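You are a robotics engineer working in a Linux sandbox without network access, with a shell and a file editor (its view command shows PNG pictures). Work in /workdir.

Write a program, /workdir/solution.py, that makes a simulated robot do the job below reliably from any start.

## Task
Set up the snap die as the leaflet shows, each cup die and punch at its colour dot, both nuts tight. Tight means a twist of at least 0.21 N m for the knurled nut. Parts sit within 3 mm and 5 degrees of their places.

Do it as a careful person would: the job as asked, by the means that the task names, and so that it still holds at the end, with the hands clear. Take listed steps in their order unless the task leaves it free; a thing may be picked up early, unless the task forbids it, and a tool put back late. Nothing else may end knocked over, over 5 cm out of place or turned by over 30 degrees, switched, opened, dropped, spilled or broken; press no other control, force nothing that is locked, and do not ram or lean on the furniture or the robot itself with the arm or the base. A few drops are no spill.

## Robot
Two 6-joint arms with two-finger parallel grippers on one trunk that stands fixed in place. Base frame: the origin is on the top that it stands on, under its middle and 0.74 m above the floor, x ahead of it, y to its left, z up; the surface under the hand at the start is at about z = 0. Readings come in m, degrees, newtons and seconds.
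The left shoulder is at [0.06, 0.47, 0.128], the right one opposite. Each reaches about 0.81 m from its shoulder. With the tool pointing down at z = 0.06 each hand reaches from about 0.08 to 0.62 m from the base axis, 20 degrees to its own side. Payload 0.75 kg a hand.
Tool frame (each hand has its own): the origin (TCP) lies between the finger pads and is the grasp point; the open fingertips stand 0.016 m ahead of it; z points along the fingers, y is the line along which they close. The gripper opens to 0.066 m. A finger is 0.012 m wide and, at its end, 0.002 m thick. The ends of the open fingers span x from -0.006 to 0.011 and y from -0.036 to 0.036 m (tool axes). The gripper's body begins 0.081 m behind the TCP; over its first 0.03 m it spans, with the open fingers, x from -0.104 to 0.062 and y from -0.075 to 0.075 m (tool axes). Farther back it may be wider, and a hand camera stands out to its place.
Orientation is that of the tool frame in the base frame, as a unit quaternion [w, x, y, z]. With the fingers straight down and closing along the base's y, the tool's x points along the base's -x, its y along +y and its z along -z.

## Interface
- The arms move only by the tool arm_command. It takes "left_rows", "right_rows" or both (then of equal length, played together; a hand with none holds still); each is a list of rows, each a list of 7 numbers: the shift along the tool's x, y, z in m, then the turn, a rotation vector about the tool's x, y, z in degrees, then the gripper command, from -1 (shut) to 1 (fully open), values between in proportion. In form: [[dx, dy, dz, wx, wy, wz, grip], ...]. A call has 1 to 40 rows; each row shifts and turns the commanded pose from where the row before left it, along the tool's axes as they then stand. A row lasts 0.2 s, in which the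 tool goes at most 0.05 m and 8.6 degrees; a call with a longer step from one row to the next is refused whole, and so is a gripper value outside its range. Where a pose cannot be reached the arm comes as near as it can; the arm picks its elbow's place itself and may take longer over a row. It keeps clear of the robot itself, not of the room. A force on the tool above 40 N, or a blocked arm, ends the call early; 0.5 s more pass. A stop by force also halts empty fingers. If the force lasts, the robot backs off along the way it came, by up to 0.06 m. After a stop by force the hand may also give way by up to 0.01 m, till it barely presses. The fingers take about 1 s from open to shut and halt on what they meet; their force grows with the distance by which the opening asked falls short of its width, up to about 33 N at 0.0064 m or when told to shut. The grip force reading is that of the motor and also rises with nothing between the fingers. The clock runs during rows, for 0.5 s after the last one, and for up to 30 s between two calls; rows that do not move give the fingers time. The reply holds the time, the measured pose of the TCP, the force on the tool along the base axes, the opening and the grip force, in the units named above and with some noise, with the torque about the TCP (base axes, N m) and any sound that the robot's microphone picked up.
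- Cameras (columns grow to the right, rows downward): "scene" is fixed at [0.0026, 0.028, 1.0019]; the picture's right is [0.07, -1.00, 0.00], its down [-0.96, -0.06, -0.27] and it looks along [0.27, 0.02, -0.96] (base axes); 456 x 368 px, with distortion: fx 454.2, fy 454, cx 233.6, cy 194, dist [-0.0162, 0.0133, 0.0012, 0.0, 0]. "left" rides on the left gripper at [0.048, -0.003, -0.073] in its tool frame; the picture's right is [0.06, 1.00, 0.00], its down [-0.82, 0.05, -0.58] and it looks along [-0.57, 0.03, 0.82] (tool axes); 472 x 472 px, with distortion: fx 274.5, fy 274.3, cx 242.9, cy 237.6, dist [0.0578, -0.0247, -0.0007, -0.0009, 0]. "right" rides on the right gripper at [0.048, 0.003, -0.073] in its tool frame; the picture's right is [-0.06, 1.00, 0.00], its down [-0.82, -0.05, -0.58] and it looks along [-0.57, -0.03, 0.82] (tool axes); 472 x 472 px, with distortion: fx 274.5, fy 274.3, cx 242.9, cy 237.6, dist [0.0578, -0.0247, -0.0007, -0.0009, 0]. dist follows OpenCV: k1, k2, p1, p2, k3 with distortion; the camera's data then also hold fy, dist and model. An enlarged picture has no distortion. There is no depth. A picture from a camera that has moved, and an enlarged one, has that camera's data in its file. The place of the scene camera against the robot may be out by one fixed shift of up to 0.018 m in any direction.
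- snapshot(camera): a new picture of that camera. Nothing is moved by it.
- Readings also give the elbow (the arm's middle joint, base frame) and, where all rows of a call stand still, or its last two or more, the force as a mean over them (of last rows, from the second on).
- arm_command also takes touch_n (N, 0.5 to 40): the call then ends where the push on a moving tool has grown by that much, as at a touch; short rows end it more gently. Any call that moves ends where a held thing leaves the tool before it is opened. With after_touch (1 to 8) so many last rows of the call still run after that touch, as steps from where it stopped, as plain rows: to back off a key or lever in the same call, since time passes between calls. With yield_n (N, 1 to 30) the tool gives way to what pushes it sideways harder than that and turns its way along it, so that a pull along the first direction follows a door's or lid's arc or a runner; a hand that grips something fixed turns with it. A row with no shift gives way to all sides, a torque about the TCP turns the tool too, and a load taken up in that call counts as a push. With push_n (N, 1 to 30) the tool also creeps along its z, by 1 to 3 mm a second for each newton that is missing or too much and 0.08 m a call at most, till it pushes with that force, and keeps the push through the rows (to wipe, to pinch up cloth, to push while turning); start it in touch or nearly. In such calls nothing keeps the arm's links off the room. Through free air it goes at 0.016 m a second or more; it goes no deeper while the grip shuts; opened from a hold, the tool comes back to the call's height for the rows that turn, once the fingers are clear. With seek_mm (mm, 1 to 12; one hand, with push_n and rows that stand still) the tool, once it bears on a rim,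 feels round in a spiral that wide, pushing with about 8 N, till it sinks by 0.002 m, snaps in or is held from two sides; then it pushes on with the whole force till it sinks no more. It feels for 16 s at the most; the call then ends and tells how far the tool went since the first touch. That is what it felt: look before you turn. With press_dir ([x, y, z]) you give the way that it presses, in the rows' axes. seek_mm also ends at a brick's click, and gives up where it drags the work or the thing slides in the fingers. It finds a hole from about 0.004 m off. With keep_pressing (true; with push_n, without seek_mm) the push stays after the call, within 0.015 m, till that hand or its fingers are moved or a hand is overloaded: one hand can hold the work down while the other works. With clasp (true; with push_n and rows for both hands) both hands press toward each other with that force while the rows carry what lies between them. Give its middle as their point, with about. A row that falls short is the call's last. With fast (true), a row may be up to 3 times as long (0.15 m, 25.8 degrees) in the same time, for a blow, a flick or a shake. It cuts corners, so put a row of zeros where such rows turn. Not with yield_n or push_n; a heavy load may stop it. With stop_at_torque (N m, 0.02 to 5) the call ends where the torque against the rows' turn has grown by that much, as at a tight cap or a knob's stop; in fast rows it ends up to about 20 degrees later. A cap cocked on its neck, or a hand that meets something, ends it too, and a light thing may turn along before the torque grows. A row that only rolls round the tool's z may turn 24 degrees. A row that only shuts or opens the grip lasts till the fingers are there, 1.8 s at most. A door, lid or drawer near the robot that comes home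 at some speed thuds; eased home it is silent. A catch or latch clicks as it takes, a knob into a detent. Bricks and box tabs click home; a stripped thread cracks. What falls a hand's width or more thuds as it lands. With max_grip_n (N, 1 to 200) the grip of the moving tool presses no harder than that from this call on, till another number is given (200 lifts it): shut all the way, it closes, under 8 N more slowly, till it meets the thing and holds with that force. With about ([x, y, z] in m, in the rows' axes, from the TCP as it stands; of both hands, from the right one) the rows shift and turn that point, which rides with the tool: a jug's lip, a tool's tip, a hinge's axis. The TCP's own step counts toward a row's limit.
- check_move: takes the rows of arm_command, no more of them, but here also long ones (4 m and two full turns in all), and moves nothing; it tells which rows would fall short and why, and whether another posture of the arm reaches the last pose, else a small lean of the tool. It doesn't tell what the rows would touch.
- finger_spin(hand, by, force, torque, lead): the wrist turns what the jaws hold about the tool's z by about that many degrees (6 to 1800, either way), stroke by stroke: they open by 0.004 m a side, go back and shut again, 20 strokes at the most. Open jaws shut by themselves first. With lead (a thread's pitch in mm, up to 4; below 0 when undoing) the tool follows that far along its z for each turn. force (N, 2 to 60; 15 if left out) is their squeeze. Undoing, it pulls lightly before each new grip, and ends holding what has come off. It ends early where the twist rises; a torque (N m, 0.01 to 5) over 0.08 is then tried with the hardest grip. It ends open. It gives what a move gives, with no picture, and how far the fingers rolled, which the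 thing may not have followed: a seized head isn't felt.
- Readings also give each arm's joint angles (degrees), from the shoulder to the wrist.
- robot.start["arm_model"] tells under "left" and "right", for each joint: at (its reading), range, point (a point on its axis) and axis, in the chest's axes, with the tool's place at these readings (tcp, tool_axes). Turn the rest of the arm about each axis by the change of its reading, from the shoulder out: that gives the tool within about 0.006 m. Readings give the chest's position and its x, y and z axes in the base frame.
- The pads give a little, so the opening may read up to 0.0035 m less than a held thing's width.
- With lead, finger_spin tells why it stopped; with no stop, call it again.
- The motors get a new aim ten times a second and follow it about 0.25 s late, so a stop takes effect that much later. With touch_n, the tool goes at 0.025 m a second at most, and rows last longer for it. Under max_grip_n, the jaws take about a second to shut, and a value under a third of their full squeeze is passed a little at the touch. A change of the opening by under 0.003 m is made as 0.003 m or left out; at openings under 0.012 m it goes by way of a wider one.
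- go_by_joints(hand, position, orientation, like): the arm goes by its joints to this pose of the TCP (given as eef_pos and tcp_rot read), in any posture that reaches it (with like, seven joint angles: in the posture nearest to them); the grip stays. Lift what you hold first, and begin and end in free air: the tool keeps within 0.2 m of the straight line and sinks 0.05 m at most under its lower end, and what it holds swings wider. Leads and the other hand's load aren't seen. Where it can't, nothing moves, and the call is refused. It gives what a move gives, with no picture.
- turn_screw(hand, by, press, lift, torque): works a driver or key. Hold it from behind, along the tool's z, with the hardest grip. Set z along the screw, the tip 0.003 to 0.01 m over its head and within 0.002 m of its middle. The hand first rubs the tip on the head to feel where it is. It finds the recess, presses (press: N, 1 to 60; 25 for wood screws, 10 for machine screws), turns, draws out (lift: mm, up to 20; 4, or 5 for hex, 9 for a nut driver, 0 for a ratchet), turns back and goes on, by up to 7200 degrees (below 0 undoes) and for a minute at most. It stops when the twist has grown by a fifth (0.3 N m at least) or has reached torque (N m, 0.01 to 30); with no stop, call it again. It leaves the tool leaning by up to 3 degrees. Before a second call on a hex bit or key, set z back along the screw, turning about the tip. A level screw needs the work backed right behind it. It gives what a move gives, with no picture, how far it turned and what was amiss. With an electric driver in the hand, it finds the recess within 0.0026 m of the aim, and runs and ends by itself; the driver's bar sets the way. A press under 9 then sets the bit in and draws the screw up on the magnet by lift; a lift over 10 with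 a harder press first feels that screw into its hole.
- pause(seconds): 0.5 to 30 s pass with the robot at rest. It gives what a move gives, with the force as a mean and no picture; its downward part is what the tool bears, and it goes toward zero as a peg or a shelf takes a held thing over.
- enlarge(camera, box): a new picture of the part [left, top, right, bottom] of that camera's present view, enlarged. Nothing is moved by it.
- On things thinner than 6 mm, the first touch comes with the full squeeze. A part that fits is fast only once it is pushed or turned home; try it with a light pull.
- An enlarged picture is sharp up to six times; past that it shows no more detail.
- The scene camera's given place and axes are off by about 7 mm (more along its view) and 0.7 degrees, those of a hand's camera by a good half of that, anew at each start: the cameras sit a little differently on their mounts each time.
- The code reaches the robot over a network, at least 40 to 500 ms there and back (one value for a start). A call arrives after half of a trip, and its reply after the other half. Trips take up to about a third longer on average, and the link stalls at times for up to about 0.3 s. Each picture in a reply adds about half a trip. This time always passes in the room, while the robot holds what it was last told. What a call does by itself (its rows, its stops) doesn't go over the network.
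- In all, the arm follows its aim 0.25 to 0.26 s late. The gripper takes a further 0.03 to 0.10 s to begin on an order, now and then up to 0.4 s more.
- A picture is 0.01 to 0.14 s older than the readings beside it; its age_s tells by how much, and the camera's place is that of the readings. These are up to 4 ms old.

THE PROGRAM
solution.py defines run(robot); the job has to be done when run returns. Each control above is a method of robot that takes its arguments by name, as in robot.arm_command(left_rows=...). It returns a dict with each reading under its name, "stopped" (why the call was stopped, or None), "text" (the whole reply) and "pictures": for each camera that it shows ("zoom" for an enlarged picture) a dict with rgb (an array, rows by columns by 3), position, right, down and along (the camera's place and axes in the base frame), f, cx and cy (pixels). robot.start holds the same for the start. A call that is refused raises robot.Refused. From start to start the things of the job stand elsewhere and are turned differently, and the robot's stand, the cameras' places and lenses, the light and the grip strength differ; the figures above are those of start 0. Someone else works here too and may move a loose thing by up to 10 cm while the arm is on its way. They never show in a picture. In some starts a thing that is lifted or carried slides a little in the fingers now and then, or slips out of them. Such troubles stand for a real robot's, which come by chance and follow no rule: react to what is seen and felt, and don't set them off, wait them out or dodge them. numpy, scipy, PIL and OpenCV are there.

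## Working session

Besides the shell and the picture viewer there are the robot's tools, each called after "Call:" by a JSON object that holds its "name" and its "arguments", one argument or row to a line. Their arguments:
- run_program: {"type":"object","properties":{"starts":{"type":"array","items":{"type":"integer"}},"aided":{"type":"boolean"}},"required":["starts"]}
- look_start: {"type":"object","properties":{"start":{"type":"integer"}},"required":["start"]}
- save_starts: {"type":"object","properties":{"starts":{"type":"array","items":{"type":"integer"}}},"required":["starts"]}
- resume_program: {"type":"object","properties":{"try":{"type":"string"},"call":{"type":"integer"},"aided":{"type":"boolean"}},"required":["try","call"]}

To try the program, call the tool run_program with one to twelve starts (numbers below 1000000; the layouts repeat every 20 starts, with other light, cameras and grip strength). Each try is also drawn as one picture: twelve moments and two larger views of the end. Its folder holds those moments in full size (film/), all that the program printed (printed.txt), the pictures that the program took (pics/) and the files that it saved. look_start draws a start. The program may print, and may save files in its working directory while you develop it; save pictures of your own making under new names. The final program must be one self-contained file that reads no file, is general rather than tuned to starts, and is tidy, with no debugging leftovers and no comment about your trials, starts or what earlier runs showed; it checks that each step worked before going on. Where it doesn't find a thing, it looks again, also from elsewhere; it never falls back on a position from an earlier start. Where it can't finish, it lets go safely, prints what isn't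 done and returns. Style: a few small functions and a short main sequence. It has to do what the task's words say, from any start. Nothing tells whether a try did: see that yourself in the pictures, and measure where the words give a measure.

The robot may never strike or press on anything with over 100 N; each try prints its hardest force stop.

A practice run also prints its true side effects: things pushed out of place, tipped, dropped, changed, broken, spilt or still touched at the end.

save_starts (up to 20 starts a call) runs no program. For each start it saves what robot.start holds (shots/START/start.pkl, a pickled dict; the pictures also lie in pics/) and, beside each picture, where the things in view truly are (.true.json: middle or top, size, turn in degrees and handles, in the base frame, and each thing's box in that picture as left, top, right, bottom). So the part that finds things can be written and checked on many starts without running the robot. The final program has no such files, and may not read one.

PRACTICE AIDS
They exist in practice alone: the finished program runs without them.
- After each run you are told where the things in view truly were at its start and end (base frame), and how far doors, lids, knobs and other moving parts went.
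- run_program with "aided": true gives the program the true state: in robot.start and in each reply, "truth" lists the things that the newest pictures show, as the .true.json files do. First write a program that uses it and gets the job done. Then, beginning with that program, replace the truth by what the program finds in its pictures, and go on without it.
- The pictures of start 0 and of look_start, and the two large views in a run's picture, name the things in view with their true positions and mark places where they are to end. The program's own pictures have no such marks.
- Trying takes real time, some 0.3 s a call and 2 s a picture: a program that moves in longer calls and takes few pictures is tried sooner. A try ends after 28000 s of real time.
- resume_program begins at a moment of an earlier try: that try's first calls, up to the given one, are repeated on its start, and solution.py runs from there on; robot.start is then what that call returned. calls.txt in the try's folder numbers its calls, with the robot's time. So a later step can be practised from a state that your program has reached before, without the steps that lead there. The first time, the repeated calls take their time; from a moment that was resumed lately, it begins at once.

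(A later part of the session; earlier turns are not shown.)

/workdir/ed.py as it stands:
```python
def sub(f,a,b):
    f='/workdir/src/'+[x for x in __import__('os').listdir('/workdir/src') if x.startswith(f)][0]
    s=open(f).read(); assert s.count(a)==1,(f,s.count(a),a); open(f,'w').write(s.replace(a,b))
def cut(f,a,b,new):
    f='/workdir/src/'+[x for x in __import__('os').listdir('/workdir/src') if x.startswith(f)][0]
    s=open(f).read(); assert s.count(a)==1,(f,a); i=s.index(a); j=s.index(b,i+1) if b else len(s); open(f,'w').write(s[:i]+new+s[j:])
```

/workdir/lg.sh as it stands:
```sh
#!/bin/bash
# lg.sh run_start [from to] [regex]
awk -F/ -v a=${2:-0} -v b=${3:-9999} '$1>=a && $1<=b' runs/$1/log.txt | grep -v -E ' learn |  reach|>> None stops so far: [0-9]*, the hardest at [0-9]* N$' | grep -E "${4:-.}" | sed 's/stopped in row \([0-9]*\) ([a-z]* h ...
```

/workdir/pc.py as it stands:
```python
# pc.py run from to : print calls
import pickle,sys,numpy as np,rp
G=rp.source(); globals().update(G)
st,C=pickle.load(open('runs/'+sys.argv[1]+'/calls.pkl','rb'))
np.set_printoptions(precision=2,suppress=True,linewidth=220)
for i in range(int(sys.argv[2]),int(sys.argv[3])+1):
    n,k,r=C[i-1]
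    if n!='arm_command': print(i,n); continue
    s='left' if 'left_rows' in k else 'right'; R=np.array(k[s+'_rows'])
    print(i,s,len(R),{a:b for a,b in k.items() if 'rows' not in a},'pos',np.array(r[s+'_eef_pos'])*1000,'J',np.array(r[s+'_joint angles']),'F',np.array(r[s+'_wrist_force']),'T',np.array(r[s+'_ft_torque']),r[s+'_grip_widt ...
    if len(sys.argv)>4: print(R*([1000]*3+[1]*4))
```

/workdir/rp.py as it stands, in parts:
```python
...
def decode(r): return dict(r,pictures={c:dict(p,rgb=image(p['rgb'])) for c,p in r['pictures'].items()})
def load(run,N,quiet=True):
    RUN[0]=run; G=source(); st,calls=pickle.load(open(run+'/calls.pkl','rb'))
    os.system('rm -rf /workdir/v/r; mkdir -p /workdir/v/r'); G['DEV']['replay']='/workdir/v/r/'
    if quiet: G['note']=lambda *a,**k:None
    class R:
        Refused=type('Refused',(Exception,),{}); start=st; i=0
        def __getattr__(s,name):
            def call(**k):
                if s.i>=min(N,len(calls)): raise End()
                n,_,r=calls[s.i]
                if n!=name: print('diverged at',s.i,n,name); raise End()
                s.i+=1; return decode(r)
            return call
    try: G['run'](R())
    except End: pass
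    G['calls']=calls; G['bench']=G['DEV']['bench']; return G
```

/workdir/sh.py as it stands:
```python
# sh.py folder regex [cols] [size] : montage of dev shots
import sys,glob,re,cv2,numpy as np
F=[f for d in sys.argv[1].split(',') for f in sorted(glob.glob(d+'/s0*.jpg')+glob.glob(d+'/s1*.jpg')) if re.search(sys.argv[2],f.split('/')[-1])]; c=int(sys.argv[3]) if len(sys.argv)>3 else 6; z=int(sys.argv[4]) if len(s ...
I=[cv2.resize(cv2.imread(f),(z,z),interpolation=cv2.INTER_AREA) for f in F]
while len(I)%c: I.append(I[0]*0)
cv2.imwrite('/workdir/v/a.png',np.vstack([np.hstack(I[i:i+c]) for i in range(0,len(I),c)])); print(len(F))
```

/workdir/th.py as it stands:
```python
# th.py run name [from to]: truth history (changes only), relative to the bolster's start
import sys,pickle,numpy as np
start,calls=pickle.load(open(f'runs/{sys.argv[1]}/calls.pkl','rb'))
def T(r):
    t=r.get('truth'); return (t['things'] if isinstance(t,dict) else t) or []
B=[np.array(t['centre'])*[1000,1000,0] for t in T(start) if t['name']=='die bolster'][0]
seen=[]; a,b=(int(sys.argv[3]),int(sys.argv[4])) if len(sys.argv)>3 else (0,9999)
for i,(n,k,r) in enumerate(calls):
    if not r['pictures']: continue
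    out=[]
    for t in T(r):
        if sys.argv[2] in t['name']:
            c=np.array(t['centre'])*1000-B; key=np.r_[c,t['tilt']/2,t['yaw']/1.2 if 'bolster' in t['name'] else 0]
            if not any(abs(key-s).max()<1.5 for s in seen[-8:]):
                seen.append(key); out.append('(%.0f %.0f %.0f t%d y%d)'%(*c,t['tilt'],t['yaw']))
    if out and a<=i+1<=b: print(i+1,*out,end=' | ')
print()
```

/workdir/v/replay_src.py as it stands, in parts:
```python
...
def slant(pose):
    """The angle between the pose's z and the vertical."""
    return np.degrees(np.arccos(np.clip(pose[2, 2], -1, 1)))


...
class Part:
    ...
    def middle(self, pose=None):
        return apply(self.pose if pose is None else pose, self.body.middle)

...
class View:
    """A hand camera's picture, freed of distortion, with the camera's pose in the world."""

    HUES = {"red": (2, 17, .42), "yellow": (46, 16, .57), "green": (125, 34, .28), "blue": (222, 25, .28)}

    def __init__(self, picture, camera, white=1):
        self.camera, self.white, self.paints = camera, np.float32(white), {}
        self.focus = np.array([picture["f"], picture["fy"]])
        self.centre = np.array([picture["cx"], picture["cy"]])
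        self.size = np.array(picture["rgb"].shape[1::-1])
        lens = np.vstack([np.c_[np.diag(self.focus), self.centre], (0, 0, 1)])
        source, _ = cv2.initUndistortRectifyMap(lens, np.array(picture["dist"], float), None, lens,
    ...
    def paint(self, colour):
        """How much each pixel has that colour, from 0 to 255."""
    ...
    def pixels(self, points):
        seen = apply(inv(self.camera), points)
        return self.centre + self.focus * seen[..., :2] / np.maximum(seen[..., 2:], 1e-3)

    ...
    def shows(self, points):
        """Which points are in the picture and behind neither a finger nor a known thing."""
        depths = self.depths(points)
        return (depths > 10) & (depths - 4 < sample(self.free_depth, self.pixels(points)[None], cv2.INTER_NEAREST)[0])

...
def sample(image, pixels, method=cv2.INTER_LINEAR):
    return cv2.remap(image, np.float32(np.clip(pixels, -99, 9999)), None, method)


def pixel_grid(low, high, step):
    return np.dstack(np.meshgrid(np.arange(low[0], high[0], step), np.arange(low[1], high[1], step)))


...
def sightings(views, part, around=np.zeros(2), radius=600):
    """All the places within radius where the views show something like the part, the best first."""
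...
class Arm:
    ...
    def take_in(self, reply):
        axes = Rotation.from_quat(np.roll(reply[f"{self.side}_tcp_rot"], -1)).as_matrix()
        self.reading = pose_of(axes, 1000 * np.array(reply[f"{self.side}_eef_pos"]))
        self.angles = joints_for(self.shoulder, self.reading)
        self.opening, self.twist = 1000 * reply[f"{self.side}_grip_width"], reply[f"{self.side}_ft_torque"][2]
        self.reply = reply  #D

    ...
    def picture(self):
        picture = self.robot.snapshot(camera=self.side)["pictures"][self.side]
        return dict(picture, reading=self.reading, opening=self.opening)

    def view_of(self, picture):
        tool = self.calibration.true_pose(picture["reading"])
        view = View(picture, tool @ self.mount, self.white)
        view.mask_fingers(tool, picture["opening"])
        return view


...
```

```bash
cd /workdir && python pc.py 023_start56 589 600 | cut -c1-330; python - <<'E'
import pickle,numpy as np
start,calls=pickle.load(open('runs/023_start56/calls.pkl','rb'))
def T(r):
    t=r.get('truth'); return (t['things'] if isinstance(t,dict) else t) or []
B=[np.array(t['centre'])*[1000,1000,0] for t in T(start) if t['name']=='die bolster'][0]
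for i in list(range(588,604)):
    r=calls[i-1][2]
    print(i,[ (t['name'][:3],*[int(round(v)) for v in np.array(t['centre'])*1000-B],t['tilt'],t['yaw']) for t in T(r) if t['name'] in('cup die','die bolster')])
E
```

```text
589 left 1 {} pos [302.7  38.6 117.4] J [ 59.2  28.4   0.   70.5   3.7  80.1 148.7] F [ 1.7 -1.2 -0.4] T [ 0.11 -0.03  0.03] 0.0279 
590 left 13 {'stop_at_torque': 0.12} pos [302.9  39.5 117.1] J [ 59.2  28.5   0.   70.5   3.6  80.3 -15.6] F [-1.6  2.9 -0.1] T [-0.11  0.07 -0.05] 0.0268 stopped in row 9 (left hand): the torque grew by the amount asked; the commanded pose is now the measured one
591 left 1 {} pos [303.2  39.4 117.1] J [ 59.2  28.5   0.   70.5   3.5  80.3 -14.9] F [ 0.2 -1.4 -0.1] T [0.07 0.08 0.02] 0.0428 
592 left 1 {} pos [302.7  39.  117.1] J [ 59.2  28.5   0.   70.5   3.7  80.3 -19.7] F [0.4 0.2 0.5] T [0.02 0.03 0.  ] 0.0428 
593 left 9 {} pos [295.4  35.8 125.5] J [ 59.7  26.1   0.   73.    4.6  77.6 -18.1] F [ 0.6 -1.5  5.6] T [ 0.21 -0.05  0.03] 0.0427 
594 left 9 {} pos [299.7  37.9 121.1] J [ 59.2  27.2   0.   72.    4.5  78.7 -19.1] F [-1.   0.1  0.7] T [-0.01  0.    0.05] 0.0428 
595 left 9 {} pos [301.   36.4 118.1] J [ 59.1  27.9   0.   71.3   4.5  78.9 -19.3] F [-0.6  0.9  0.9] T [ 0.01 -0.03  0.01] 0.0428 
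596 left 9 {} pos [302.8  37.1 118.1] J [ 58.9  27.9   0.   71.4   4.5  78.7 -19.5] F [-0.4 -1.   2. ] T [ 0.1   0.05 -0.06] 0.0428 
597 left 1 {} pos [302.7  37.9 117.9] J [ 59.   27.9   0.   71.4   4.2  79.  -19.4] F [ 2.3 -2.8  0.1] T [ 0.07  0.09 -0.03] 0.0428 
598 left 1 {} pos [303.2  37.9 118.1] J [ 58.9  27.9   0.   71.4   4.3  78.9 -19.5] F [ 2.4 -2.5 -0.4] T [ 0.12  0.05 -0.02] 0.0268 
599 left 1 {} pos [303.2  37.7 118. ] J [ 58.9  27.8   0.   71.4   4.3  78.8 -21.8] F [ 2.2 -2.6  0.5] T [-0.03  0.01  0.12] 0.0267 
600 left 1 {} pos [303.2  37.7 118. ] J [ 58.9  27.8   0.   71.4   4.4  78.8 -24.7] F [ 2.4 -2.3 -0.3] T [0.11 0.1  0.14] 0.0267 
588 [('cup', -8, 34, 33, 0, -155.0), ('cup', -8, 0, 33, 0, -91.0), ('cup', -8, -34, 33, 0, 5.0), ('die', 0, 0, 57, 0, -90.0)]
589 [('cup', -8, 34, 33, 0, -155.0), ('cup', -8, 0, 33, 0, -91.0), ('cup', -8, -34, 33, 0, 5.0), ('die', 0, 0, 57, 0, -90.0)]
590 [('cup', -8, 34, 33, 0, -155.0), ('cup', -8, 0, 33, 0, -91.0), ('cup', -8, -34, 33, 0, 5.0), ('die', 0, 0, 57, 0, -90.0)]
591 [('cup', -8, 34, 33, 0, -155.0), ('cup', -8, 0, 33, 0, -91.0), ('cup', -8, -34, 33, 0, 5.0), ('die', 0, 0, 57, 0, -90.0)]
592 [('cup', -8, 34, 33, 0, -155.0), ('cup', -8, 0, 33, 0, -91.0), ('cup', -8, -34, 33, 0, 5.0), ('die', 0, 0, 57, 0, -90.0)]
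593 [('cup', -8, 34, 33, 0, -155.0), ('cup', -8, 0, 33, 0, -91.0), ('cup', -8, -34, 33, 0, 5.0), ('die', 0, 0, 57, 0, -90.0)]
594 [('cup', -8, 34, 33, 0, -155.0), ('cup', -8, 0, 33, 0, -91.0), ('cup', -8, -34, 33, 0, 5.0), ('die', 0, 0, 57, 0, -90.0)]
595 [('cup', -8, 34, 33, 0, -155.0), ('cup', -8, 0, 33, 0, -91.0), ('cup', -8, -34, 33, 0, 5.0), ('die', 0, 0, 57, 0, -90.0)]
596 [('cup', -8, 34, 33, 0, -155.0), ('cup', -8, 0, 33, 0, -91.0), ('cup', -8, -34, 33, 0, 5.0), ('die', 0, 0, 57, 0, -90.0)]
597 [('cup', -8, 34, 33, 0, -155.0), ('cup', -8, 0, 33, 0, -91.0), ('cup', -8, -34, 33, 0, 5.0), ('die', 0, 0, 57, 0, -90.0)]
598 [('cup', -8, 34, 33, 0, -155.0), ('cup', -8, 0, 33, 0, -91.0), ('cup', -8, -34, 33, 0, 5.0), ('die', 0, 0, 57, 0, -90.0)]
599 [('cup', -8, 32, 33, 0, -139.0), ('cup', -9, -2, 33, 0, -106.0), ('cup', -5, -39, 39, 40, 73.0), ('die', -1, -1, 57, 0, -90.0)]
600 [('cup', -8, 32, 33, 0, -139.0), ('cup', -9, -2, 33, 0, -106.0), ('cup', -5, -39, 39, 40, 73.0), ('die', -1, -1, 57, 0, -90.0)]
601 [('cup', -8, 32, 33, 0, -139.0), ('cup', -9, -2, 33, 0, -106.0), ('cup', -5, -39, 39, 40, 73.0), ('die', -1, -1, 57, 0, -90.0)]
602 [('cup', -8, 32, 33, 0, -139.0), ('cup', -9, -2, 33, 0, -106.0), ('cup', -5, -39, 39, 40, 73.0), ('die', -1, -1, 57, 0, -90.0)]
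603 [('cup', -8, 32, 33, 0, -139.0), ('cup', -9, -2, 33, 0, -106.0), ('cup', -5, -39, 39, 40, 73.0), ('die', -1, -1, 57, 0, -90.0)]
```

```bash
cd /workdir && for d in runs/021_* runs/023_* runs/020_* runs/019_* runs/018_*; do n=$(grep -a -c '!!' $d/log.txt); echo "$d: $(grep -a '!!' $d/log.txt | head -7 | tr '\n' ';' | sed 's/\.0//g; s/!! //g' | cut -c1-330)"; done
```

```text
runs/021_start11: 
runs/021_start2: 98/301 bolster [-2 2 1];174/430 bolster [0 0 0];226/539 bolster [4 0 -2];234/555 bolster [6 -2 -3];
runs/021_start3: 
runs/021_start6: 88/246 bolster [-1 2 1];112/286 bolster [-3 3 2];165/364 bolster [0 1 0];199/434 bolster [1 -1 -1];246/532 bolster [-1 -1 1];299/650 bolster [-3 0 2];
runs/023_start40: 470/1062 bolster [-3 -1 -1];
runs/023_start42: 
runs/023_start43: 
runs/023_start45: 
runs/023_start46: 64/190 bolster [-5 2 -2];112/285 cup [-14 -30 39 14];196/463 cup [-6 32 41 90];196/463 cup [-109 -54 19 90];197/465 cup [-6 32 41 90];197/465 cup [-250 52 10 90];198/466 cup [-6 32 41 90];
runs/023_start48: 
runs/023_start49: 77/218 bolster [-2 0 1];
runs/023_start51: 
runs/023_start54: 
runs/023_start55: 
runs/023_start56: 598/1703 cup [-5 -39 39 40];
runs/023_start58: 
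runs/020_start0: 
runs/019_start0: 
runs/018_start0: grep: runs/020_start0/log.txt: No such file or directory
grep: runs/020_start0/log.txt: No such file or directory
grep: runs/019_start0/log.txt: No such file or directory
grep: runs/019_start0/log.txt: No such file or directory
grep: runs/018_start0/log.txt: No such file or directory
grep: runs/018_start0/log.txt: No such file or directory
```

```bash
cd /workdir && cat > jolt.py <<'E'
# jolt.py pattern : calls at which seated cups or punches turn or shift
import sys,glob,pickle,numpy as np,re
def T(r):
    t=r.get('truth'); return (t['things'] if isinstance(t,dict) else t) or []
for d in sorted(glob.glob(sys.argv[1])):
    try: start,calls=pickle.load(open(d+'/calls.pkl','rb'))
    except Exception: continue
    if not T(start): continue
    log=[(int(l.split('/')[0]),l.strip()) for l in open(d+'/log.txt') if re.match(r'\d+/',l)]
    B=[np.array(t['centre'])*[1000,1000,0] for t in T(start) if t['name']=='die bolster'][0]
    last={}; out=[]
    for i,(n,k,r) in enumerate(calls):
        ch=[]
        for t in T(r):
            c=np.array(t['centre'])*1000-B
            if t['name']=='cup die' and abs(c[0]+8)<8 and abs(c[1])<45 and c[2]<41:
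                key=int(round(c[1]/34)); now=np.r_[c,t['yaw'],t['tilt']]
                if key in last and last[key][1]==i-1 and last[key][0][2]<34:
                    dy=(now[3]-last[key][0][3]+180)%360-180
                    if abs(dy)>3 or now[4]>3: ch.append('%d:%d/t%d'%(key,dy,now[4]))
                last[key]=(now,i)
        if ch:
            stage=[l for c,l in log if c<=i and ' == ' in l][-1].split('== ')[1].split(' [')[0]
            s='left' if 'left_rows' in k else 'right'; R=np.array(k.get(s+'_rows',[[0]*7]))
            out.append('  %d %s %s rows%d roll%.0f grip%.1f %s'%(i+1,stage,ch,len(R),R[:,5].sum(),R[0,6],[a for a in k if 'rows' not in a]))
    print(d); print('\n'.join(out[:12])) if out else 0
E
python jolt.py 'runs/02[13]_*'
```

```text
runs/021_start11
runs/021_start2
runs/021_start3
runs/021_start6
runs/023_start40
runs/023_start42
runs/023_start43
runs/023_start45
runs/023_start46
runs/023_start48
runs/023_start49
  78 yellow cup die ['1:14/t8'] rows1 roll0 grip-0.1 []
runs/023_start51
runs/023_start54
runs/023_start55
runs/023_start56
  599 nut ['1:16/t0', '0:-15/t0', '-1:68/t40'] rows1 roll3 grip-1.0 []
runs/023_start58
```

```bash
cd /workdir && cat > t30.py <<'E'
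# t30.py run ncalls partname x y z : what the survey views make of a place
import sys,rp,pickle,cv2,numpy as np
run,N,name=sys.argv[1],int(sys.argv[2]),sys.argv[3]; P=np.array(sys.argv[4:7],float)
G=rp.load('runs/'+run,N); globals().update(G)
part=[p for p in bench.loose if p.name==name][0]
tiles=[]
for i,(n,k,r) in enumerate(calls[:N]):
    if n!='snapshot': continue
    side=k['camera']; arm=bench.arms[side=='right']; arm.take_in(calls[i-1][2])
    pic=dict(rp.decode(r)['pictures'][side],reading=arm.reading,opening=arm.opening); v=arm.view_of(pic)
    if not v.shows(P[None])[0]: continue
    u=v.pixels(P); g=pixel_grid(u-30,u+30,.4)
    a=np.uint8(sample(v.rgb,g))[...,::-1]; b=cv2.cvtColor(sample(v.paint(part.colour),g),cv2.COLOR_GRAY2BGR)
    t=np.vstack([a[::-1,::-1],b[::-1,::-1]]).copy(); cv2.putText(t,str(i+1),(3,14),0,.5,(0,0,255),1); tiles.append(t)
    s=sightings([v],part,P,30)
    print(i+1,'dist %.0f'%norm(P-v.camera[:3,3]),[('%.2f'%x.score,part.middle(x.pose).round(),int(slant(x.pose))) for x in s[:3]])
cv2.imwrite('v/a.png',np.hstack(tiles[:8]))
E
python th.py 023_start54 'cup die' 0 50; python t30.py 023_start54 42 'green cup die' -66 246 22; grep -a -E 'find|==' runs/023_start54/log.txt | head -20
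```

```text
3 (-76 265 22 t0 y-115) (-174 149 13 t180 y44) | 11 (-66 346 22 t0 y28) | 
13 dist 245 []
15 dist 270 []
17 dist 233 []
19 dist 245 []
21 dist 258 []
26 dist 454 []
28 dist 424 []
42/122 find red punch 0.90 E(-1.2 0.8 -0.3) t5:0
42/122 find nut 0.85 E(0.5 1.8 0.2) t1:0
42/122 find edge guide 0.84 E(-3.0 1.5 -6.4) t4:0
42/122 find yellow punch 0.83 E(-0.3 0.8 0.1) t2:0
42/122 find punch plate 0.79 E(1.3 -1.2 -2.2) t1:0
42/122 find spring 0.78 E(-0.1 0.0 -0.2) t1:0
42/122 find nut 0.77 E(0.8 0.3 -0.5) t5:0
42/122 find spring 0.66 E(0.8 -0.6 -0.6) t0:0
42/122 find red cup die 0.60 E(-0.5 -0.4 -0.7) t1:0
42/122 find green punch 0.57 E(0.3 -0.3 -2.0) t1:0
42/122 find yellow cup die 0.53 E(-0.2 0.2 -1.3) t177:180
42/122 == red cup die [-76.5 264.7 25.8]
61/193 == yellow cup die [-174.0 149.3 7.2]
80/253 == yellow cup die [-80.1 -133.8 17.3]
98/308 == yellow cup die [-99.8 -120.3 24.1]Traceback (most recent call last):
  File "/workdir/t30.py", line 17, in <module>
    cv2.imwrite('v/a.png',np.hstack(tiles[:8]))
                          ~~~~~~~~~^^^^^^^^^^^
    return _nx.concatenate(arrs, 1, dtype=dtype, casting=casting)
           ~~~~~~~~~~~~~~~^^^^^^^^^^^^^^^^^^^^^^^^^^^^^^^^^^^^^^^
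ValueError: all the input array dimensions except for the concatenation axis must match exactly, but along dimension 0, the array at index 0 has size 300 and the array at index 2 has size 302
```

```bash
cd /workdir && sed -i 's/g=pixel_grid(u-30,u+30,.4)/g=u-30+.4*pixel_grid((0,0),(150,150),1)/' t30.py && python t30.py 023_start54 42 'green cup die' -66 346 22; cp v/a.png v/b.png;  python t30.py 023_start56 42 'green cup die' -87 310 22; python - <<'E'
import cv2,numpy as np
a,b=cv2.imread('v/b.png'),cv2.imread('v/a.png'); w=max(a.shape[1],b.shape[1])
cv2.imwrite('v/a.png',np.vstack([np.pad(x,((0,0),(0,w-x.shape[1]),(0,0))) for x in (a,b)]))
E
```

```text
15 dist 258 [('0.54', array([-67., 346.,  25.]), 5), ('0.33', array([-70., 346.,  17.]), 175), ('0.19', array([-65., 348.,  21.]), 94)]
17 dist 248 []
19 dist 248 []
21 dist 231 []
26 dist 539 []
28 dist 515 []
13 dist 243 []
15 dist 267 [('0.67', array([-89., 311.,  25.]), 3), ('0.28', array([-92., 311.,  18.]), 177), ('0.17', array([-84., 313.,  23.]), 85)]
17 dist 232 []
19 dist 233 []
21 dist 239 []
26 dist 518 []
28 dist 483 []
```

View /workdir/v/a.png

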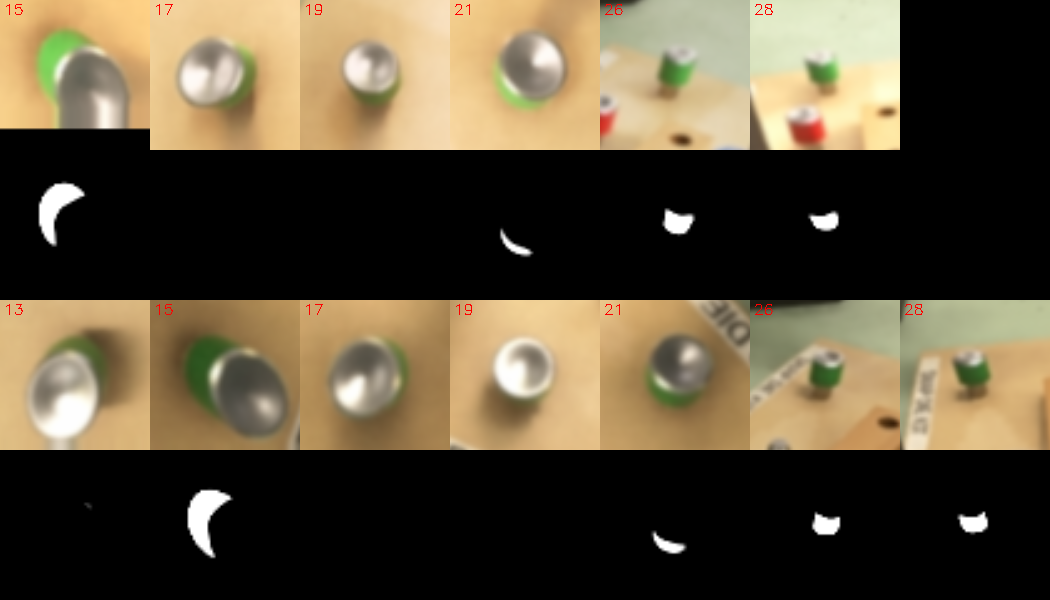

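```bash
cd /workdir && cat > t31.py <<'E'
import sys,rp,pickle,cv2,numpy as np
for run,P,ns in (('023_start54',(-66,346,22),(17,19,21)),('023_start56',(-87,310,22),(13,17,19))):
    G=rp.load('runs/'+run,41); globals().update(G); P=np.array(P,float)
    for i in ns:
        n,k,r=calls[i-1]; side=k['camera']; arm=bench.arms[side=='right']; arm.take_in(calls[i-2][2])
        v=arm.view_of(dict(rp.decode(r)['pictures'][side],reading=arm.reading,opening=arm.opening))
        u=v.pixels(P); g=u-25+pixel_grid((0,0),(50,50),1)
        h,s,val=cv2.split(cv2.cvtColor(sample(v.rgb,g)/v.white,cv2.COLOR_RGB2HSV))
        print(run,i,'wood h%.0f s%.2f'%(np.median(h[0]),np.median(s[0])),[(t,int(((h>t)&(h<170)&(s>.28)).sum())) for t in (50,55,60,65,70,80,90)], 's',np.median(s[(h>55)&(h<170)&(s>.28)]).round(2))
E
python t31.py
```

```text
<function run at 0x7f78112e6ac0> 17 wood h40 s0.39 [(50, 161), (55, 140), (60, 125), (65, 110), (70, 94), (80, 45), (90, 0)] s 0.43
<function run at 0x7f78112e6ac0> 19 wood h40 s0.34 [(50, 100), (55, 79), (60, 63), (65, 50), (70, 34), (80, 0), (90, 0)] s 0.43
<function run at 0x7f78112e6ac0> 21 wood h44 s0.32 [(50, 158), (55, 136), (60, 122), (65, 113), (70, 97), (80, 73), (90, 41)] s 0.38
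<function run at 0x7f780f106de0> 13 wood h39 s0.31 [(50, 176), (55, 155), (60, 137), (65, 126), (70, 103), (80, 56), (90, 1)] s 0.41
<function run at 0x7f780f106de0> 17 wood h36 s0.43 [(50, 92), (55, 71), (60, 59), (65, 50), (70, 33), (80, 11), (90, 0)] s 0.38
<function run at 0x7f780f106de0> 19 wood h38 s0.33 [(50, 19), (55, 7), (60, 0), (65, 0), (70, 0), (80, 0), (90, 0)] s 0.31
```

```bash
cd /workdir && cat > t32.py <<'E'
# t32.py 'glob' : survey regression
import sys,rp,glob,numpy as np,time
def T(r):
    t=r.get('truth'); return (t['things'] if isinstance(t,dict) else t) or []
for d in sorted(glob.glob(sys.argv[1])):
    N=int([l for l in open(d+'/log.txt') if ' == ' in l or 'TROUBLE' in l][0].split('/')[0])
    N=min(N,int([l for l in open(d+'/log.txt') if ' find ' in l][0].split('/')[0]))
    notes=[]; t0=time.time()
    src=rp.source
    def source(extra=''):
        G=src(extra); G['_notes']=notes; return G
    G=rp.load(d,N,quiet='collect'); b=G['bench']; B=G['DEV']['B']
    tr=[t for c in G['calls'][:N] for t in T(c[2])]
    out=[]
    sc={}
    for a in G['NOTES']:
        if a[0]=='find': sc.setdefault(a[1],[]).append(a[2])
    for p in b.loose:
        if p.pose is None: out.append('MISSING '+p.name); continue
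        c=G['apply'](p.pose,(0,0,G['HT'][p.kind]/2)); e=min(np.linalg.norm(np.array(t['centre'])*1000-B-c) for t in tr if t['name']==G['NM'][p.kind])
        if e>9: out.append('OFF %s %.0f'%(p.name,e))
    print(d[5:],out,'green %s'%['%.2f'%sc.get(n,[0])[0] for n in ('green cup die','green punch')],'least %.2f'%min(min(v) for v in sc.values()),'%.0fs'%(time.time()-t0),flush=True)
E
python - <<'E'
s=open('/workdir/rp.py').read()
s=s.replace("if quiet: G['note']=lambda *a,**k:None","G['NOTES']=[]\n    if quiet: G['note']=lambda *a,**k:G['NOTES'].append(a)")
open('/workdir/rp.py','w').write(s)
from ed import *
sub('b','"green": (125, 34, .28)','"green": (112, 46, .28)')
E
(python t32.py 'runs/023_start4*' > v/o1.txt 2>&1 &  python t32.py 'runs/023_start5*' > v/o2.txt 2>&1; python t32.py 'runs/021_*' >> v/o2.txt 2>&1; wait); cat v/o1.txt v/o2.txt
```

```text
023_start40 [] green ['0.62', '0.81'] least 0.60 50s
023_start42 [] green ['0.61', '0.79'] least 0.61 58s
023_start43 [] green ['0.67', '0.79'] least 0.51 53s
023_start45 [] green ['0.71', '0.63'] least 0.63 52s
023_start46 [] green ['0.61', '0.64'] least 0.60 63s
023_start48 [] green ['0.71', '0.76'] least 0.59 57s
023_start49 [] green ['0.80', '0.60'] least 0.59 46s
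023_start51 [] green ['0.57', '0.74'] least 0.57 52s
023_start54 [] green ['0.71', '0.65'] least 0.53 42s
023_start55 [] green ['0.69', '0.65'] least 0.65 51s
023_start56 [] green ['0.63', '0.71'] least 0.63 54s
023_start58 ['OFF edge guide 11', 'OFF spring 15'] green ['0.69', '0.78'] least 0.52 50s
021_start11 [] green ['0.68', '0.77'] least 0.68 51s
021_start2 [] green ['0.63', '0.74'] least 0.63 53s
021_start3 [] green ['0.72', '0.78'] least 0.51 49s
021_start6 [] green ['0.76', '0.72'] least 0.72 47s
```

```bash
cd /workdir && python - <<'E'
import pickle,glob,re,collections
C=collections.Counter()
for d in sorted(glob.glob('runs/023_*')):
    st,calls=pickle.load(open(d+'/calls.pkl','rb'))
    for n,k,r in calls:
        if n=='arm_command' and (r['stopped'] or r['text']):
            C[(re.sub(r'[-\d.]+','#',str(r['stopped'])).replace('left','X').replace('right','X')[:330],re.sub(r'[-\d.]+','#',r['text'].replace(str(r['stopped']),'')).replace('left','X').replace('right','X')[:260])]+=1
for k,v in C.most_common(14): print(v,k)
E
```

```text
66 ("stopped in row # (X hand): the force on the tool changed by as much as was asked; the commanded pose now lies on the row's line, as far along as the tool got", '')
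25 ('stopped in row # (X hand): the torque grew by the amount asked; the commanded pose is now the measured one', '')
15 ('None', "X hand out of reach, approached as far as the arm can: row # (row #: the arm would meet the robot's body; short by # m and # degrees)")
13 ('None', 'X hand out of reach, approached as far as the arm can: row # (row #: joint # at its end (# is at the shoulder); short by # m and # degrees)')
3 ("stopped in row # (X hand): the arm was blocked (arm near the robot's body); the commanded pose is now the measured one", '')
2 ('stopped in row # (X hand): the held thing X the tool; the commanded pose is now the measured one', '')
1 ("stopped in row # (X hand): the arm was blocked (arm near the robot's body); the commanded pose is now the measured one", "X hand out of reach, approached as far as the arm can: row # (row #: the arm would meet the robot's body; short by # m and # degrees) / ")
1 ('None', 'X hand out of reach, approached as far as the arm can: row # (row #: the arm is stretched; short by # m and # degrees)')
1 ('None', "X hand out of reach, approached as far as the arm can: row # (row #: the arm can't take that pose from this posture; short by # m and # degrees)")
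```

```bash
cd /workdir && W=200 ./lg.sh 023_start43 0 140 '==|lower|seated|TROUBLE|!!|move|>>|inspect|find green|find yellow cup|lifted' | head -40
```

```text
42/110 find yellow cup die 0.75 E(-2.6 0.3 -3.1) t7:0
42/110 find green punch 0.67 E(2.5 0.1 -1.1) t1:0
42/110 find green cup die 0.38 E(-1.0 0.1 -2.6) t3:0
42/110 == green cup die [-88.8 308.3 23.9]
45/151 inspect 0.78 0.72 E(0.4 0.6 -0.6) t0:0
45/151 move left True 0.79 [-87.8 308.4 39.1] [-0.3 0 -1.0] [-8.1 -33.8 55.2] [-0.3 0 -1.0]
51/161 lifted 18.70 [7.9 0 30.4]
57/175 lower False [-7.8 -34.8 23.6] [0.6 -2.0 1.4]
61/180 seated 0.63 0.82 [0.2 -0.3 -0.7 0.2 0.1 0] E(-0.4 -0.1 0) t0:0
61/180 == red cup die [-108.4 256.7 26.6]
64/188 inspect 0.79 0.67 E(0.7 0.4 -0.5) t0:0
64/188 move left True 0.19 [-107.4 257.5 38.4] [-0.1 0 -1.0] [-7.3 32.8 54.9] [-0.1 0 -1.0]
71/200 lifted 18.40 [5.8 0 29.6]
76/211 lower False [-8.3 33.9 26.2] [1.0 -0.9 1.6]
80/217 seated 0.62 0.82 [-0.1 -0.1 0.8 0.1 -0.4 0] E(-0.3 -0.5 -0.2) t0:0
80/217 == yellow cup die [-59.1 144.3 23.4]
83/224 inspect 0.13 0.07 E(-88.4 21.6 2.5) t0:90
85/228 inspect 0.15 0.09 E(-87.4 15.3 3.3) t9:90
85/228 find yellow cup die 0.40 E(-5.3 2.2 -0.5) t103:90
85/228 TROUBLE it is not where it was
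85/228 == yellow cup die [43.0 138.2 17.5]
87/242 inspect 0.66 0.60 E(-9.6 1.3 2.0) t104:90
87/242 move left False 10.67 [41.2 139.0 32.0] [0 -0.1 -1.0] [-100.5 134.5 32.5] [-0.3 0 -1.0]
93/259 lifted 18.40 [17.8 0 9.2]
97/269 lower True [-112.8 123.8 18.3] [-1.2 1.3 -1.1]
99/271 == yellow cup die [-100.7 135.8 18.3]
102/289 inspect 0.43 0.37 E(-5.8 -5.4 -0.6) t90:90
104/293 inspect 0.56 0.50 E(-6.2 -5.4 0) t90:90
104/293 move left False 7.86 [-93.9 141.9 28.1] [0.7 0.2 -0.7] [-98.9 -98.7 39.1] [-0.7 0 -0.7]
111/316 lifted 15.60 [11.8 0 26.5]
112/317   >> row1: the held thing left the tool row1: the held thing left the tool
112/317 TROUBLE it slipped out of the fingers
119/332 find yellow cup die 0.77 E(1.0 1.5 1.3) t91:90
119/332 == yellow cup die [-261.5 66.7 11.2]
122/353 inspect 0.41 0.35 E(0.1 0.4 -0.6) t89:90
124/357 inspect 0.69 0.63 E(1.0 -0.2 -0.4) t90:90
124/357 move right False 7.67 [-258.4 60.1 23.3] [-0.7 0 -0.7] [-110.6 -105.0 34.9] [0.7 0 -0.7]
125/368   >> None right hand out of reach, approached as far as the arm can: row 7 (row 7: the arm would meet the robot's body; short by 0.004 m and 6.0 degrees)
125/368 TROUBLE the arm was stopped on its way
125/368 == yellow cup die [-261.5 65.0 9.7]
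```

```bash
cd /workdir && python th.py 023_start43 'cup die' 0 200 | cut -c1-900; W=200 ./lg.sh 023_start43 83 113 'track|grasp|inhand|lower|lifted'; W=230 ./lg.sh 023_start43 125 400 'move|>>' | head -12; W=230 ./lg.sh 023_start46 196 400 '==|move|>>' | head -16
```

```text
3 (-109 256 22 t0 y34) (-57 144 22 t0 y-124) (-88 308 22 t0 y-138) | 53 (-7 -33 63 t1 y112) | 56 (-8 -34 49 t1 y112) | 61 (-8 -34 33 t0 y110) | 73 (-7 36 57 t0 y-65) | 75 (-8 34 49 t0 y-65) | 80 (-8 34 33 t0 y-65) | 83 (44 137 19 t90 y-93) | 95 (-95 138 47 t105 y-30) | 102 (-99 138 19 t90 y-46) | 115 (-265 69 10 t90 y-146) | 
89/253 track 0.59 E(-9.0 0.8 1.9) t104:90
91/257 grasp [1.1 0 -1.4 -0.1 -0.1 0]
93/259 lifted 18.40 [17.8 0 9.2]
95/264 inhand 0.39 2.22 [-1.2 0 0.9 0 -17.9 0]
97/269 lower True [-112.8 123.8 18.3] [-1.2 1.3 -1.1]
107/310 track 0.63 E(-5.9 -5.3 0) t91:90
109/313 grasp [0.4 -0.6 -1.2 0.1 0 -0.1]
111/316 lifted 15.60 [11.8 0 26.5]
125/368   >> None right hand out of reach, approached as far as the arm can: row 7 (row 7: the arm would meet the robot's body; short by 0.004 m and 6.0 degrees)
126/377   >> row5: the arm was blocked (arm near the robot's body) row5: the arm was blocked (arm near the robot's body)
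127/385   >> row1: the arm was blocked (arm near the robot's body) row1: the arm was blocked (arm near the robot's body)
128/394   >> row4: the arm was blocked (arm near the robot's body) row4: the arm was blocked (arm near the robot's body)
129/402   >> None right hand out of reach, approached as far as the arm can: row 1 (row 1: the arm would meet the robot's body; short by 0.007 m and 1.0 degrees)
130/411   >> None right hand out of reach, approached as far as the arm can: row 1 (row 1: the arm would meet the robot's body; short by 0.007 m and 1.0 degrees)
131/419   >> None right hand out of reach, approached as far as the arm can: row 1 (row 1: the arm would meet the robot's body; short by 0.008 m and 1.0 degrees)
132/427   >> None right hand out of reach, approached as far as the arm can: row 1 (row 1: the arm would meet the robot's body; short by 0.008 m and 1.0 degrees)
133/436   >> row2: the arm was blocked (arm near the robot's body) right hand out of reach, approached as far as the arm can: row 2 (row 2: the arm would meet the robot's body; short by 0.019 m and 5.0 degrees) / row2: the arm was
207/483 == green cup die [-13.9 -32.7 37.3]
214/506 == green cup die [-33.1 -32.8 49.4]
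220/526 == green cup die [-255.5 54.9 9.0]
221/539   >> None right hand out of reach, approached as far as the arm can: row 16 (row 16: the arm would meet the robot's body; short by 0.004 m and 0 degrees)
221/539 == green cup die [-255.5 54.9 9.0]
222/549   >> None right hand out of reach, approached as far as the arm can: row 1 (row 1: the arm would meet the robot's body; short by 0.021 m and 3.0 degrees)
222/549 == green cup die [-255.5 54.9 9.0]
223/559   >> None right hand out of reach, approached as far as the arm can: row 1 (row 1: the arm would meet the robot's body; short by 0.021 m and 3.0 degrees)
223/559 == green cup die [-255.5 54.9 9.0]
224/569   >> None right hand out of reach, approached as far as the arm can: row 1 (row 1: the arm would meet the robot's body; short by 0.01 m and 2.0 degrees)
224/569 == green cup die [-255.5 54.9 9.0]
225/580   >> None right hand out of reach, approached as far as the arm can: row 1 (row 1: the arm would meet the robot's body; short by 0.021 m and 3.0 degrees)
225/580 == green cup die [-255.5 54.9 9.0]
226/590   >> None right hand out of reach, approached as far as the arm can: row 1 (row 1: the arm would meet the robot's body; short by 0.022 m and 3.0 degrees)
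226/590 == green cup die [-255.5 54.9 9.0]
227/600   >> None right hand out of reach, approached as far as the arm can: row 1 (row 1: the arm would meet the robot's body; short by 0.022 m and 3.0 degrees)
```

```bash
cd /workdir && python sh.py runs/023_start43 's00(8[3-9]|9)|s010[0-9]|s011[0-3]' 5 260
```

```text
8
```

View /workdir/v/a.png

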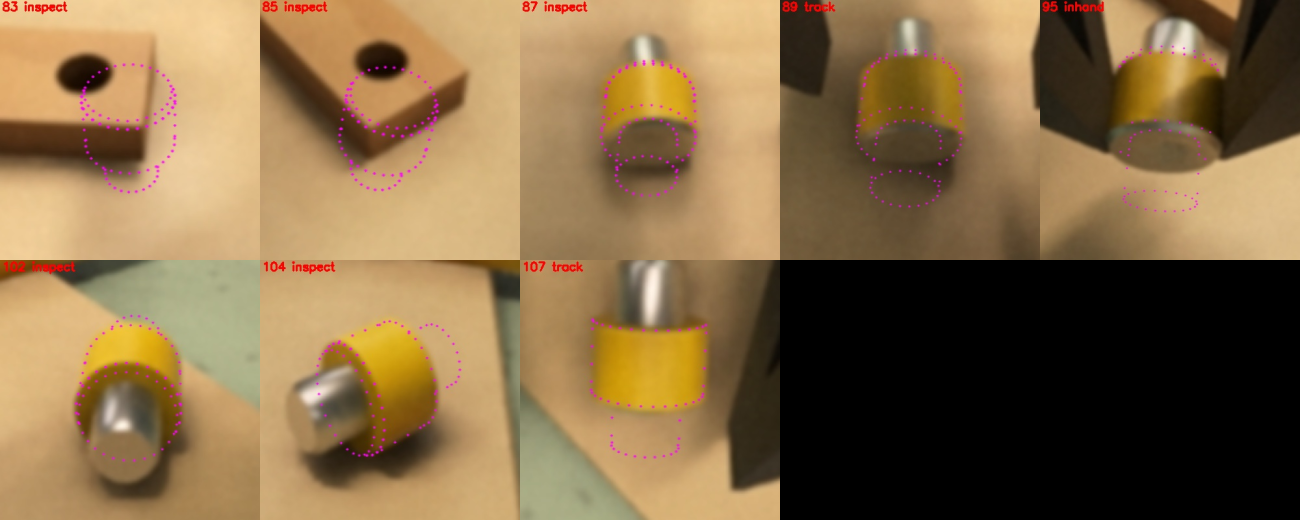

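```bash
cd /workdir && ls runs/023_start43 | grep -v '^s0' ; ls runs/023_start43/film | tail -3; python pc.py 023_start43 123 128 | cut -c1-250; python pc.py 023_start46 221 222 | cut -c1-250; python - <<'E'
import cv2,numpy as np,glob
f=sorted(glob.glob('runs/023_start43/film/*'))
a=cv2.imread(f[-1]); print(a.shape)
b=cv2.imread(glob.glob('runs/023_start43/own/0124*')[0])[::-1,::-1,::-1]
c=cv2.imread(glob.glob('runs/023_start43/own/0119*')[0])[::-1,::-1,::-1]
a=cv2.resize(a,None,fx=472/a.shape[0],fy=472/a.shape[0])
cv2.imwrite('v/a.png',np.hstack([a,b,c]))
E
```

```text
calls.pkl
calls.txt
cases.pkl
film
film.png
log.txt
own
pics
printed.txt
solution.py
09_327s.png
10_394s.png
11_442s.png
123 right 16 {} pos [80.  13.1 76.6] J [  70.9   35.4    0.    78.6   44.6   82.5 -116.8] F [-0.7 -2.5  2. ] T [-0.02  0.   -0.01] 0.066 
124 snapshot
125 right 16 {} pos [66.2 18.4 68.2] J [  73.4   23.2    0.   102.    57.8   52.2 -107.4] F [ 1.2  5.5 -1.9] T [-0.03  0.04  0.16] 0.034 right hand out of reach, approached as far as the arm can: row 7 (row 7: the arm would meet the robot's body; sho
126 right 11 {} pos [62.9  5.9 92.6] J [  75.3   14.3    0.   111.5   62.9   41.6 -102.7] F [-1.2 -4.9 -0.2] T [ 0.05 -0.03 -0.1 ] 0.066 stopped in row 5 (right hand): the arm was blocked (arm near the robot's body); the commanded pose is now the mea
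127 right 10 {} pos [63.5  7.1 92.7] J [  75.2   14.5    0.   111.1   62.6   41.8 -102.7] F [-0.2  0.2 -0.8] T [ 0.01  0.01 -0.02] 0.066 stopped in row 1 (right hand): the arm was blocked (arm near the robot's body); the commanded pose is now the mea
128 right 10 {} pos [62.8  2.9 94.6] J [  75.6   12.9    0.   113.1   63.6   39.8 -101.7] F [-0.9 -3.3  0.1] T [ 0.05 -0.04 -0.12] 0.066 stopped in row 4 (right hand): the arm was blocked (arm near the robot's body); the commanded pose is now the mea
221 right 25 {} pos [ 83.    6.9 126.1] J [ 97.9   7.5   0.  113.1 -54.9  32.7 -77.9] F [0.4 0.6 2.1] T [-0.07 -0.06 -0.1 ] 0.066 right hand out of reach, approached as far as the arm can: row 16 (row 16: the arm would meet the robot's body; short by
222 right 11 {} pos [ 82.6   5.9 122.7] J [ 97.9   7.7   0.  113.4 -55.1  32.5 -77.8] F [ 0.5 -0.3  1.3] T [-0.05 -0.05 -0.05] 0.066 right hand out of reach, approached as far as the arm can: row 1 (row 1: the arm would meet the robot's body; short b
(400, 640, 3)
```

View /workdir/v/a.png

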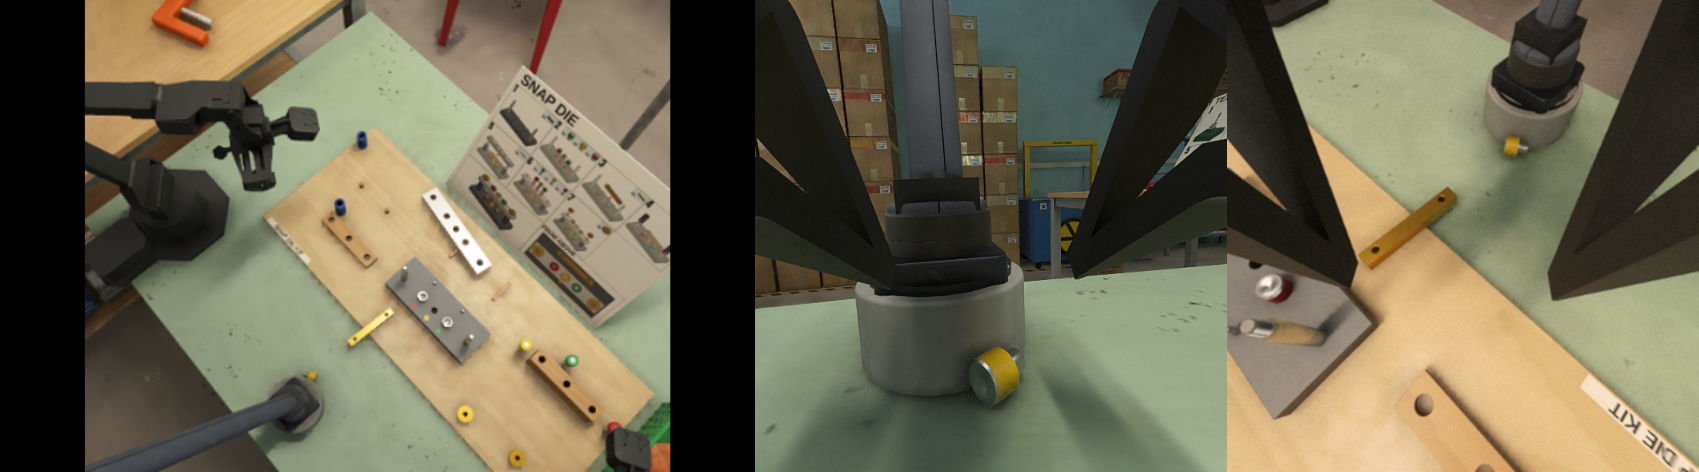

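```bash
cd /workdir && for d in runs/021_* runs/023_*; do echo "${d:5}: $(cat $d/printed.txt | sort | uniq -c | sort -rn | grep -v 'is set up' | head -6 | sed 's/^ *//' | tr '\n' ';' | cut -c1-330)"; done; grep -a -c lifted runs/02[13]_*/log.txt | awk -F: '{s+=$2} END{print s,"lifts"}'
```

```text
021_start11: 1 KeyError: 'end';1 CRASH       ~~~~~~~~~^^^^^^^^^^^^^^^^^^^;1   File "solution.py", line 1552, in experiment;1   File "solution.py", line 1395, in move_once;1   File "solution.py", line 1365, in tighten;1     return experiment(bench, arm, nut, over)  #D;
021_start2: 8 nut: it slipped out of the fingers;1 nut: the grip missed it on its post;1 Not finished: the nut is not in its place.;
021_start3: 1 KeyError: 'end';1 CRASH       ~~~~~~~~~^^^^^^^^^^^^^^^^^^^;1   File "solution.py", line 1552, in experiment;1   File "solution.py", line 1395, in move_once;1   File "solution.py", line 1365, in tighten;1     return experiment(bench, arm, nut, over)  #D;
021_start6: 7 nut: it slipped out of the fingers;1 nut: the grip missed it on its post;1 nut: the fingers met something;1 Not finished: the nut is not in its place.;
023_start40: 11 red punch: the arm was stopped on its way;2 right arm: the arm was stopped on its way;1 red punch: it did not go in;1 edge guide: the fingers met something;1 Stopped: the red punch could not be put in its place.;1 Not in place: red punch, nut, nut.;
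023_start42: 
023_start43: 9 yellow cup die: the arm was stopped on its way;1 yellow cup die: it slipped out of the fingers;1 yellow cup die: it is not where it was;1 Stopped: the yellow cup die could not be put in its place.;1 Not in place: punch plate, edge guide, spring, spring, red punch, yellow punch, green punch, nut, nut, yellow cup die.;
023_start45: 
023_start46: 10 green cup die: the arm was stopped on its way;2 green cup die: it is not where it was;1 spring: the fingers met something;1 Stopped: the green cup die could not be put in its place.;1 Not in place: punch plate, red punch, yellow punch, green punch, nut, nut, green cup die, red cup die.;
023_start48: 1 punch plate: the fingers met something;1 punch plate: the arm was stopped on its way;1 nut: it is not where it was;1 nut: it is not under the hand;1 Stopped: a part does not stay in its place.;1 Not in place: nut.;
023_start49: 1 yellow cup die: it does not sit right;
023_start51: 
023_start54: 12 green cup die: it was not found;1 Stopped: the green cup die could not be put in its place.;1 Not in place: punch plate, edge guide, spring, spring, red punch, yellow punch, green punch, nut, nut, green cup die.;
023_start55: 
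023_start56: 3 green cup die: it was not found;1 green punch: it slipped out of the fingers;1 Stopped: a part does not stay in its place.;1 Not in place: green cup die, nut.;
023_start58: 1 Stopped: a part does not stay in its place.;1 Not in place: nut, nut.;
154 lifts
```

```bash
cd /workdir && W=130 ./lg.sh 023_start46 50 70 'lineup|lower|seated|inhand|!!'; echo; W=130 ./lg.sh 023_start49 62 115 'lineup|lower|seated|!!|TROU|=='; 
```

```text
53/168 inhand 0.71 18.73 [0.2 0.3 -0.8 0.1 0.3 0]
53/168 lineup [-1.4 -1.7 -10.9 -0.5 -0.2 0.2] E(0.1 -0.4 0.1) t1:1
55/171 inhand 0.75 20.73 [0.3 0.2 -1.0 0 0.4 0]
55/171 lineup [0.1 -0.4 1.6 -0.3 -0.2 -0.2] E(-0.3 -0.6 -0.4) t0:0
56/173 lower True [-8.4 -34.1 27.9] [-1.5 3.8 -2.9]
58/177 inhand 0.71 18.93 [0.3 0.3 -1.1 0 -1.4 0]
58/177 lineup [-0.9 -0.6 -24.6 1.3 1.0 0.1] E(0.5 -0.1 -0.4) t2:2
63/188 inhand 0.75 21.02 [0.1 0.3 -0.9 -0.1 -1.1 0]
63/188 lineup [0.2 -0.8 1.4 -0.3 -0.1 -0.3] E(0.4 -0.4 -0.3) t0:0
64/189 lower False [-8.1 -34.0 25.7] [0.6 -3.4 1.7]
64/190 !! bolster [-5.0 2.0 -2.0]
68/194 seated 0.45 0.62 [0.8 0.7 4.3 -0.8 1.0 0] E(-0.7 -1.4 -5.8) t0:14
70/198 seated 0.40 0.57 [-0.1 1.9 7.5 -2.6 0 0] E(-0.6 -1.6 -5.9) t0:14

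63/184 seated 0.74 0.89 [-0.2 0 0.3 0 -0.5 0] E(-0.2 0.4 -0.6) t0:0
63/184 == yellow cup die [-55.1 191.2 23.8]
74/213 lineup [0.4 -0.9 -11.5 -2.2 -0.7 0.1] E(0.6 -0.1 -0.9) t2:3
76/216 lineup [-0.1 -0.7 -1.2 -0.1 -0.2 0.1] E(0.1 -1.1 -0.3) t0:1
77/217 lower False [-7.8 -0.4 24.2] [0.3 -2.9 3.8]
77/218 !! bolster [-2.0 0 1.0]
81/222 seated 0.35 0.13 [-0.5 0 1.7 -0.1 -0.6 0] E(0.4 5.3 -6.9) t0:80
83/226 seated 0.45 0.32 [0 -0.5 2.8 0.2 0.4 0] E(0 5.6 -6.8) t0:80
85/233 seated 0.37 0.12 [1.0 -0.4 1.4 0.3 1.1 0] E(0.2 5.4 -6.6) t0:80
85/233 TROUBLE it does not sit right
92/252 == yellow cup die [-9.0 -1.7 38.2]
103/290 lineup [-0.4 2.5 -11.8 0.2 1.1 0.7] E(-2.1 1.1 -0.5) t1:5
107/298 lineup [0 -0.9 0.6 -0.2 0 0] E(-1.1 1.2 -0.9) t0:3
108/300 lower False [-7.8 1.0 29.8] [-2.3 0.9 7.1]
110/304 lineup [0 0.3 -14.0 0.1 0 -0.1] E(-1.4 0.9 -1.3) t0:4
113/309 lineup [0.6 0.4 0.3 -0.1 0 -0.2] E(-1.5 1.0 -0.6) t0:4
114/311 lower True [-10.8 0.4 28.8] [-0.3 0.5 -1.2]
```

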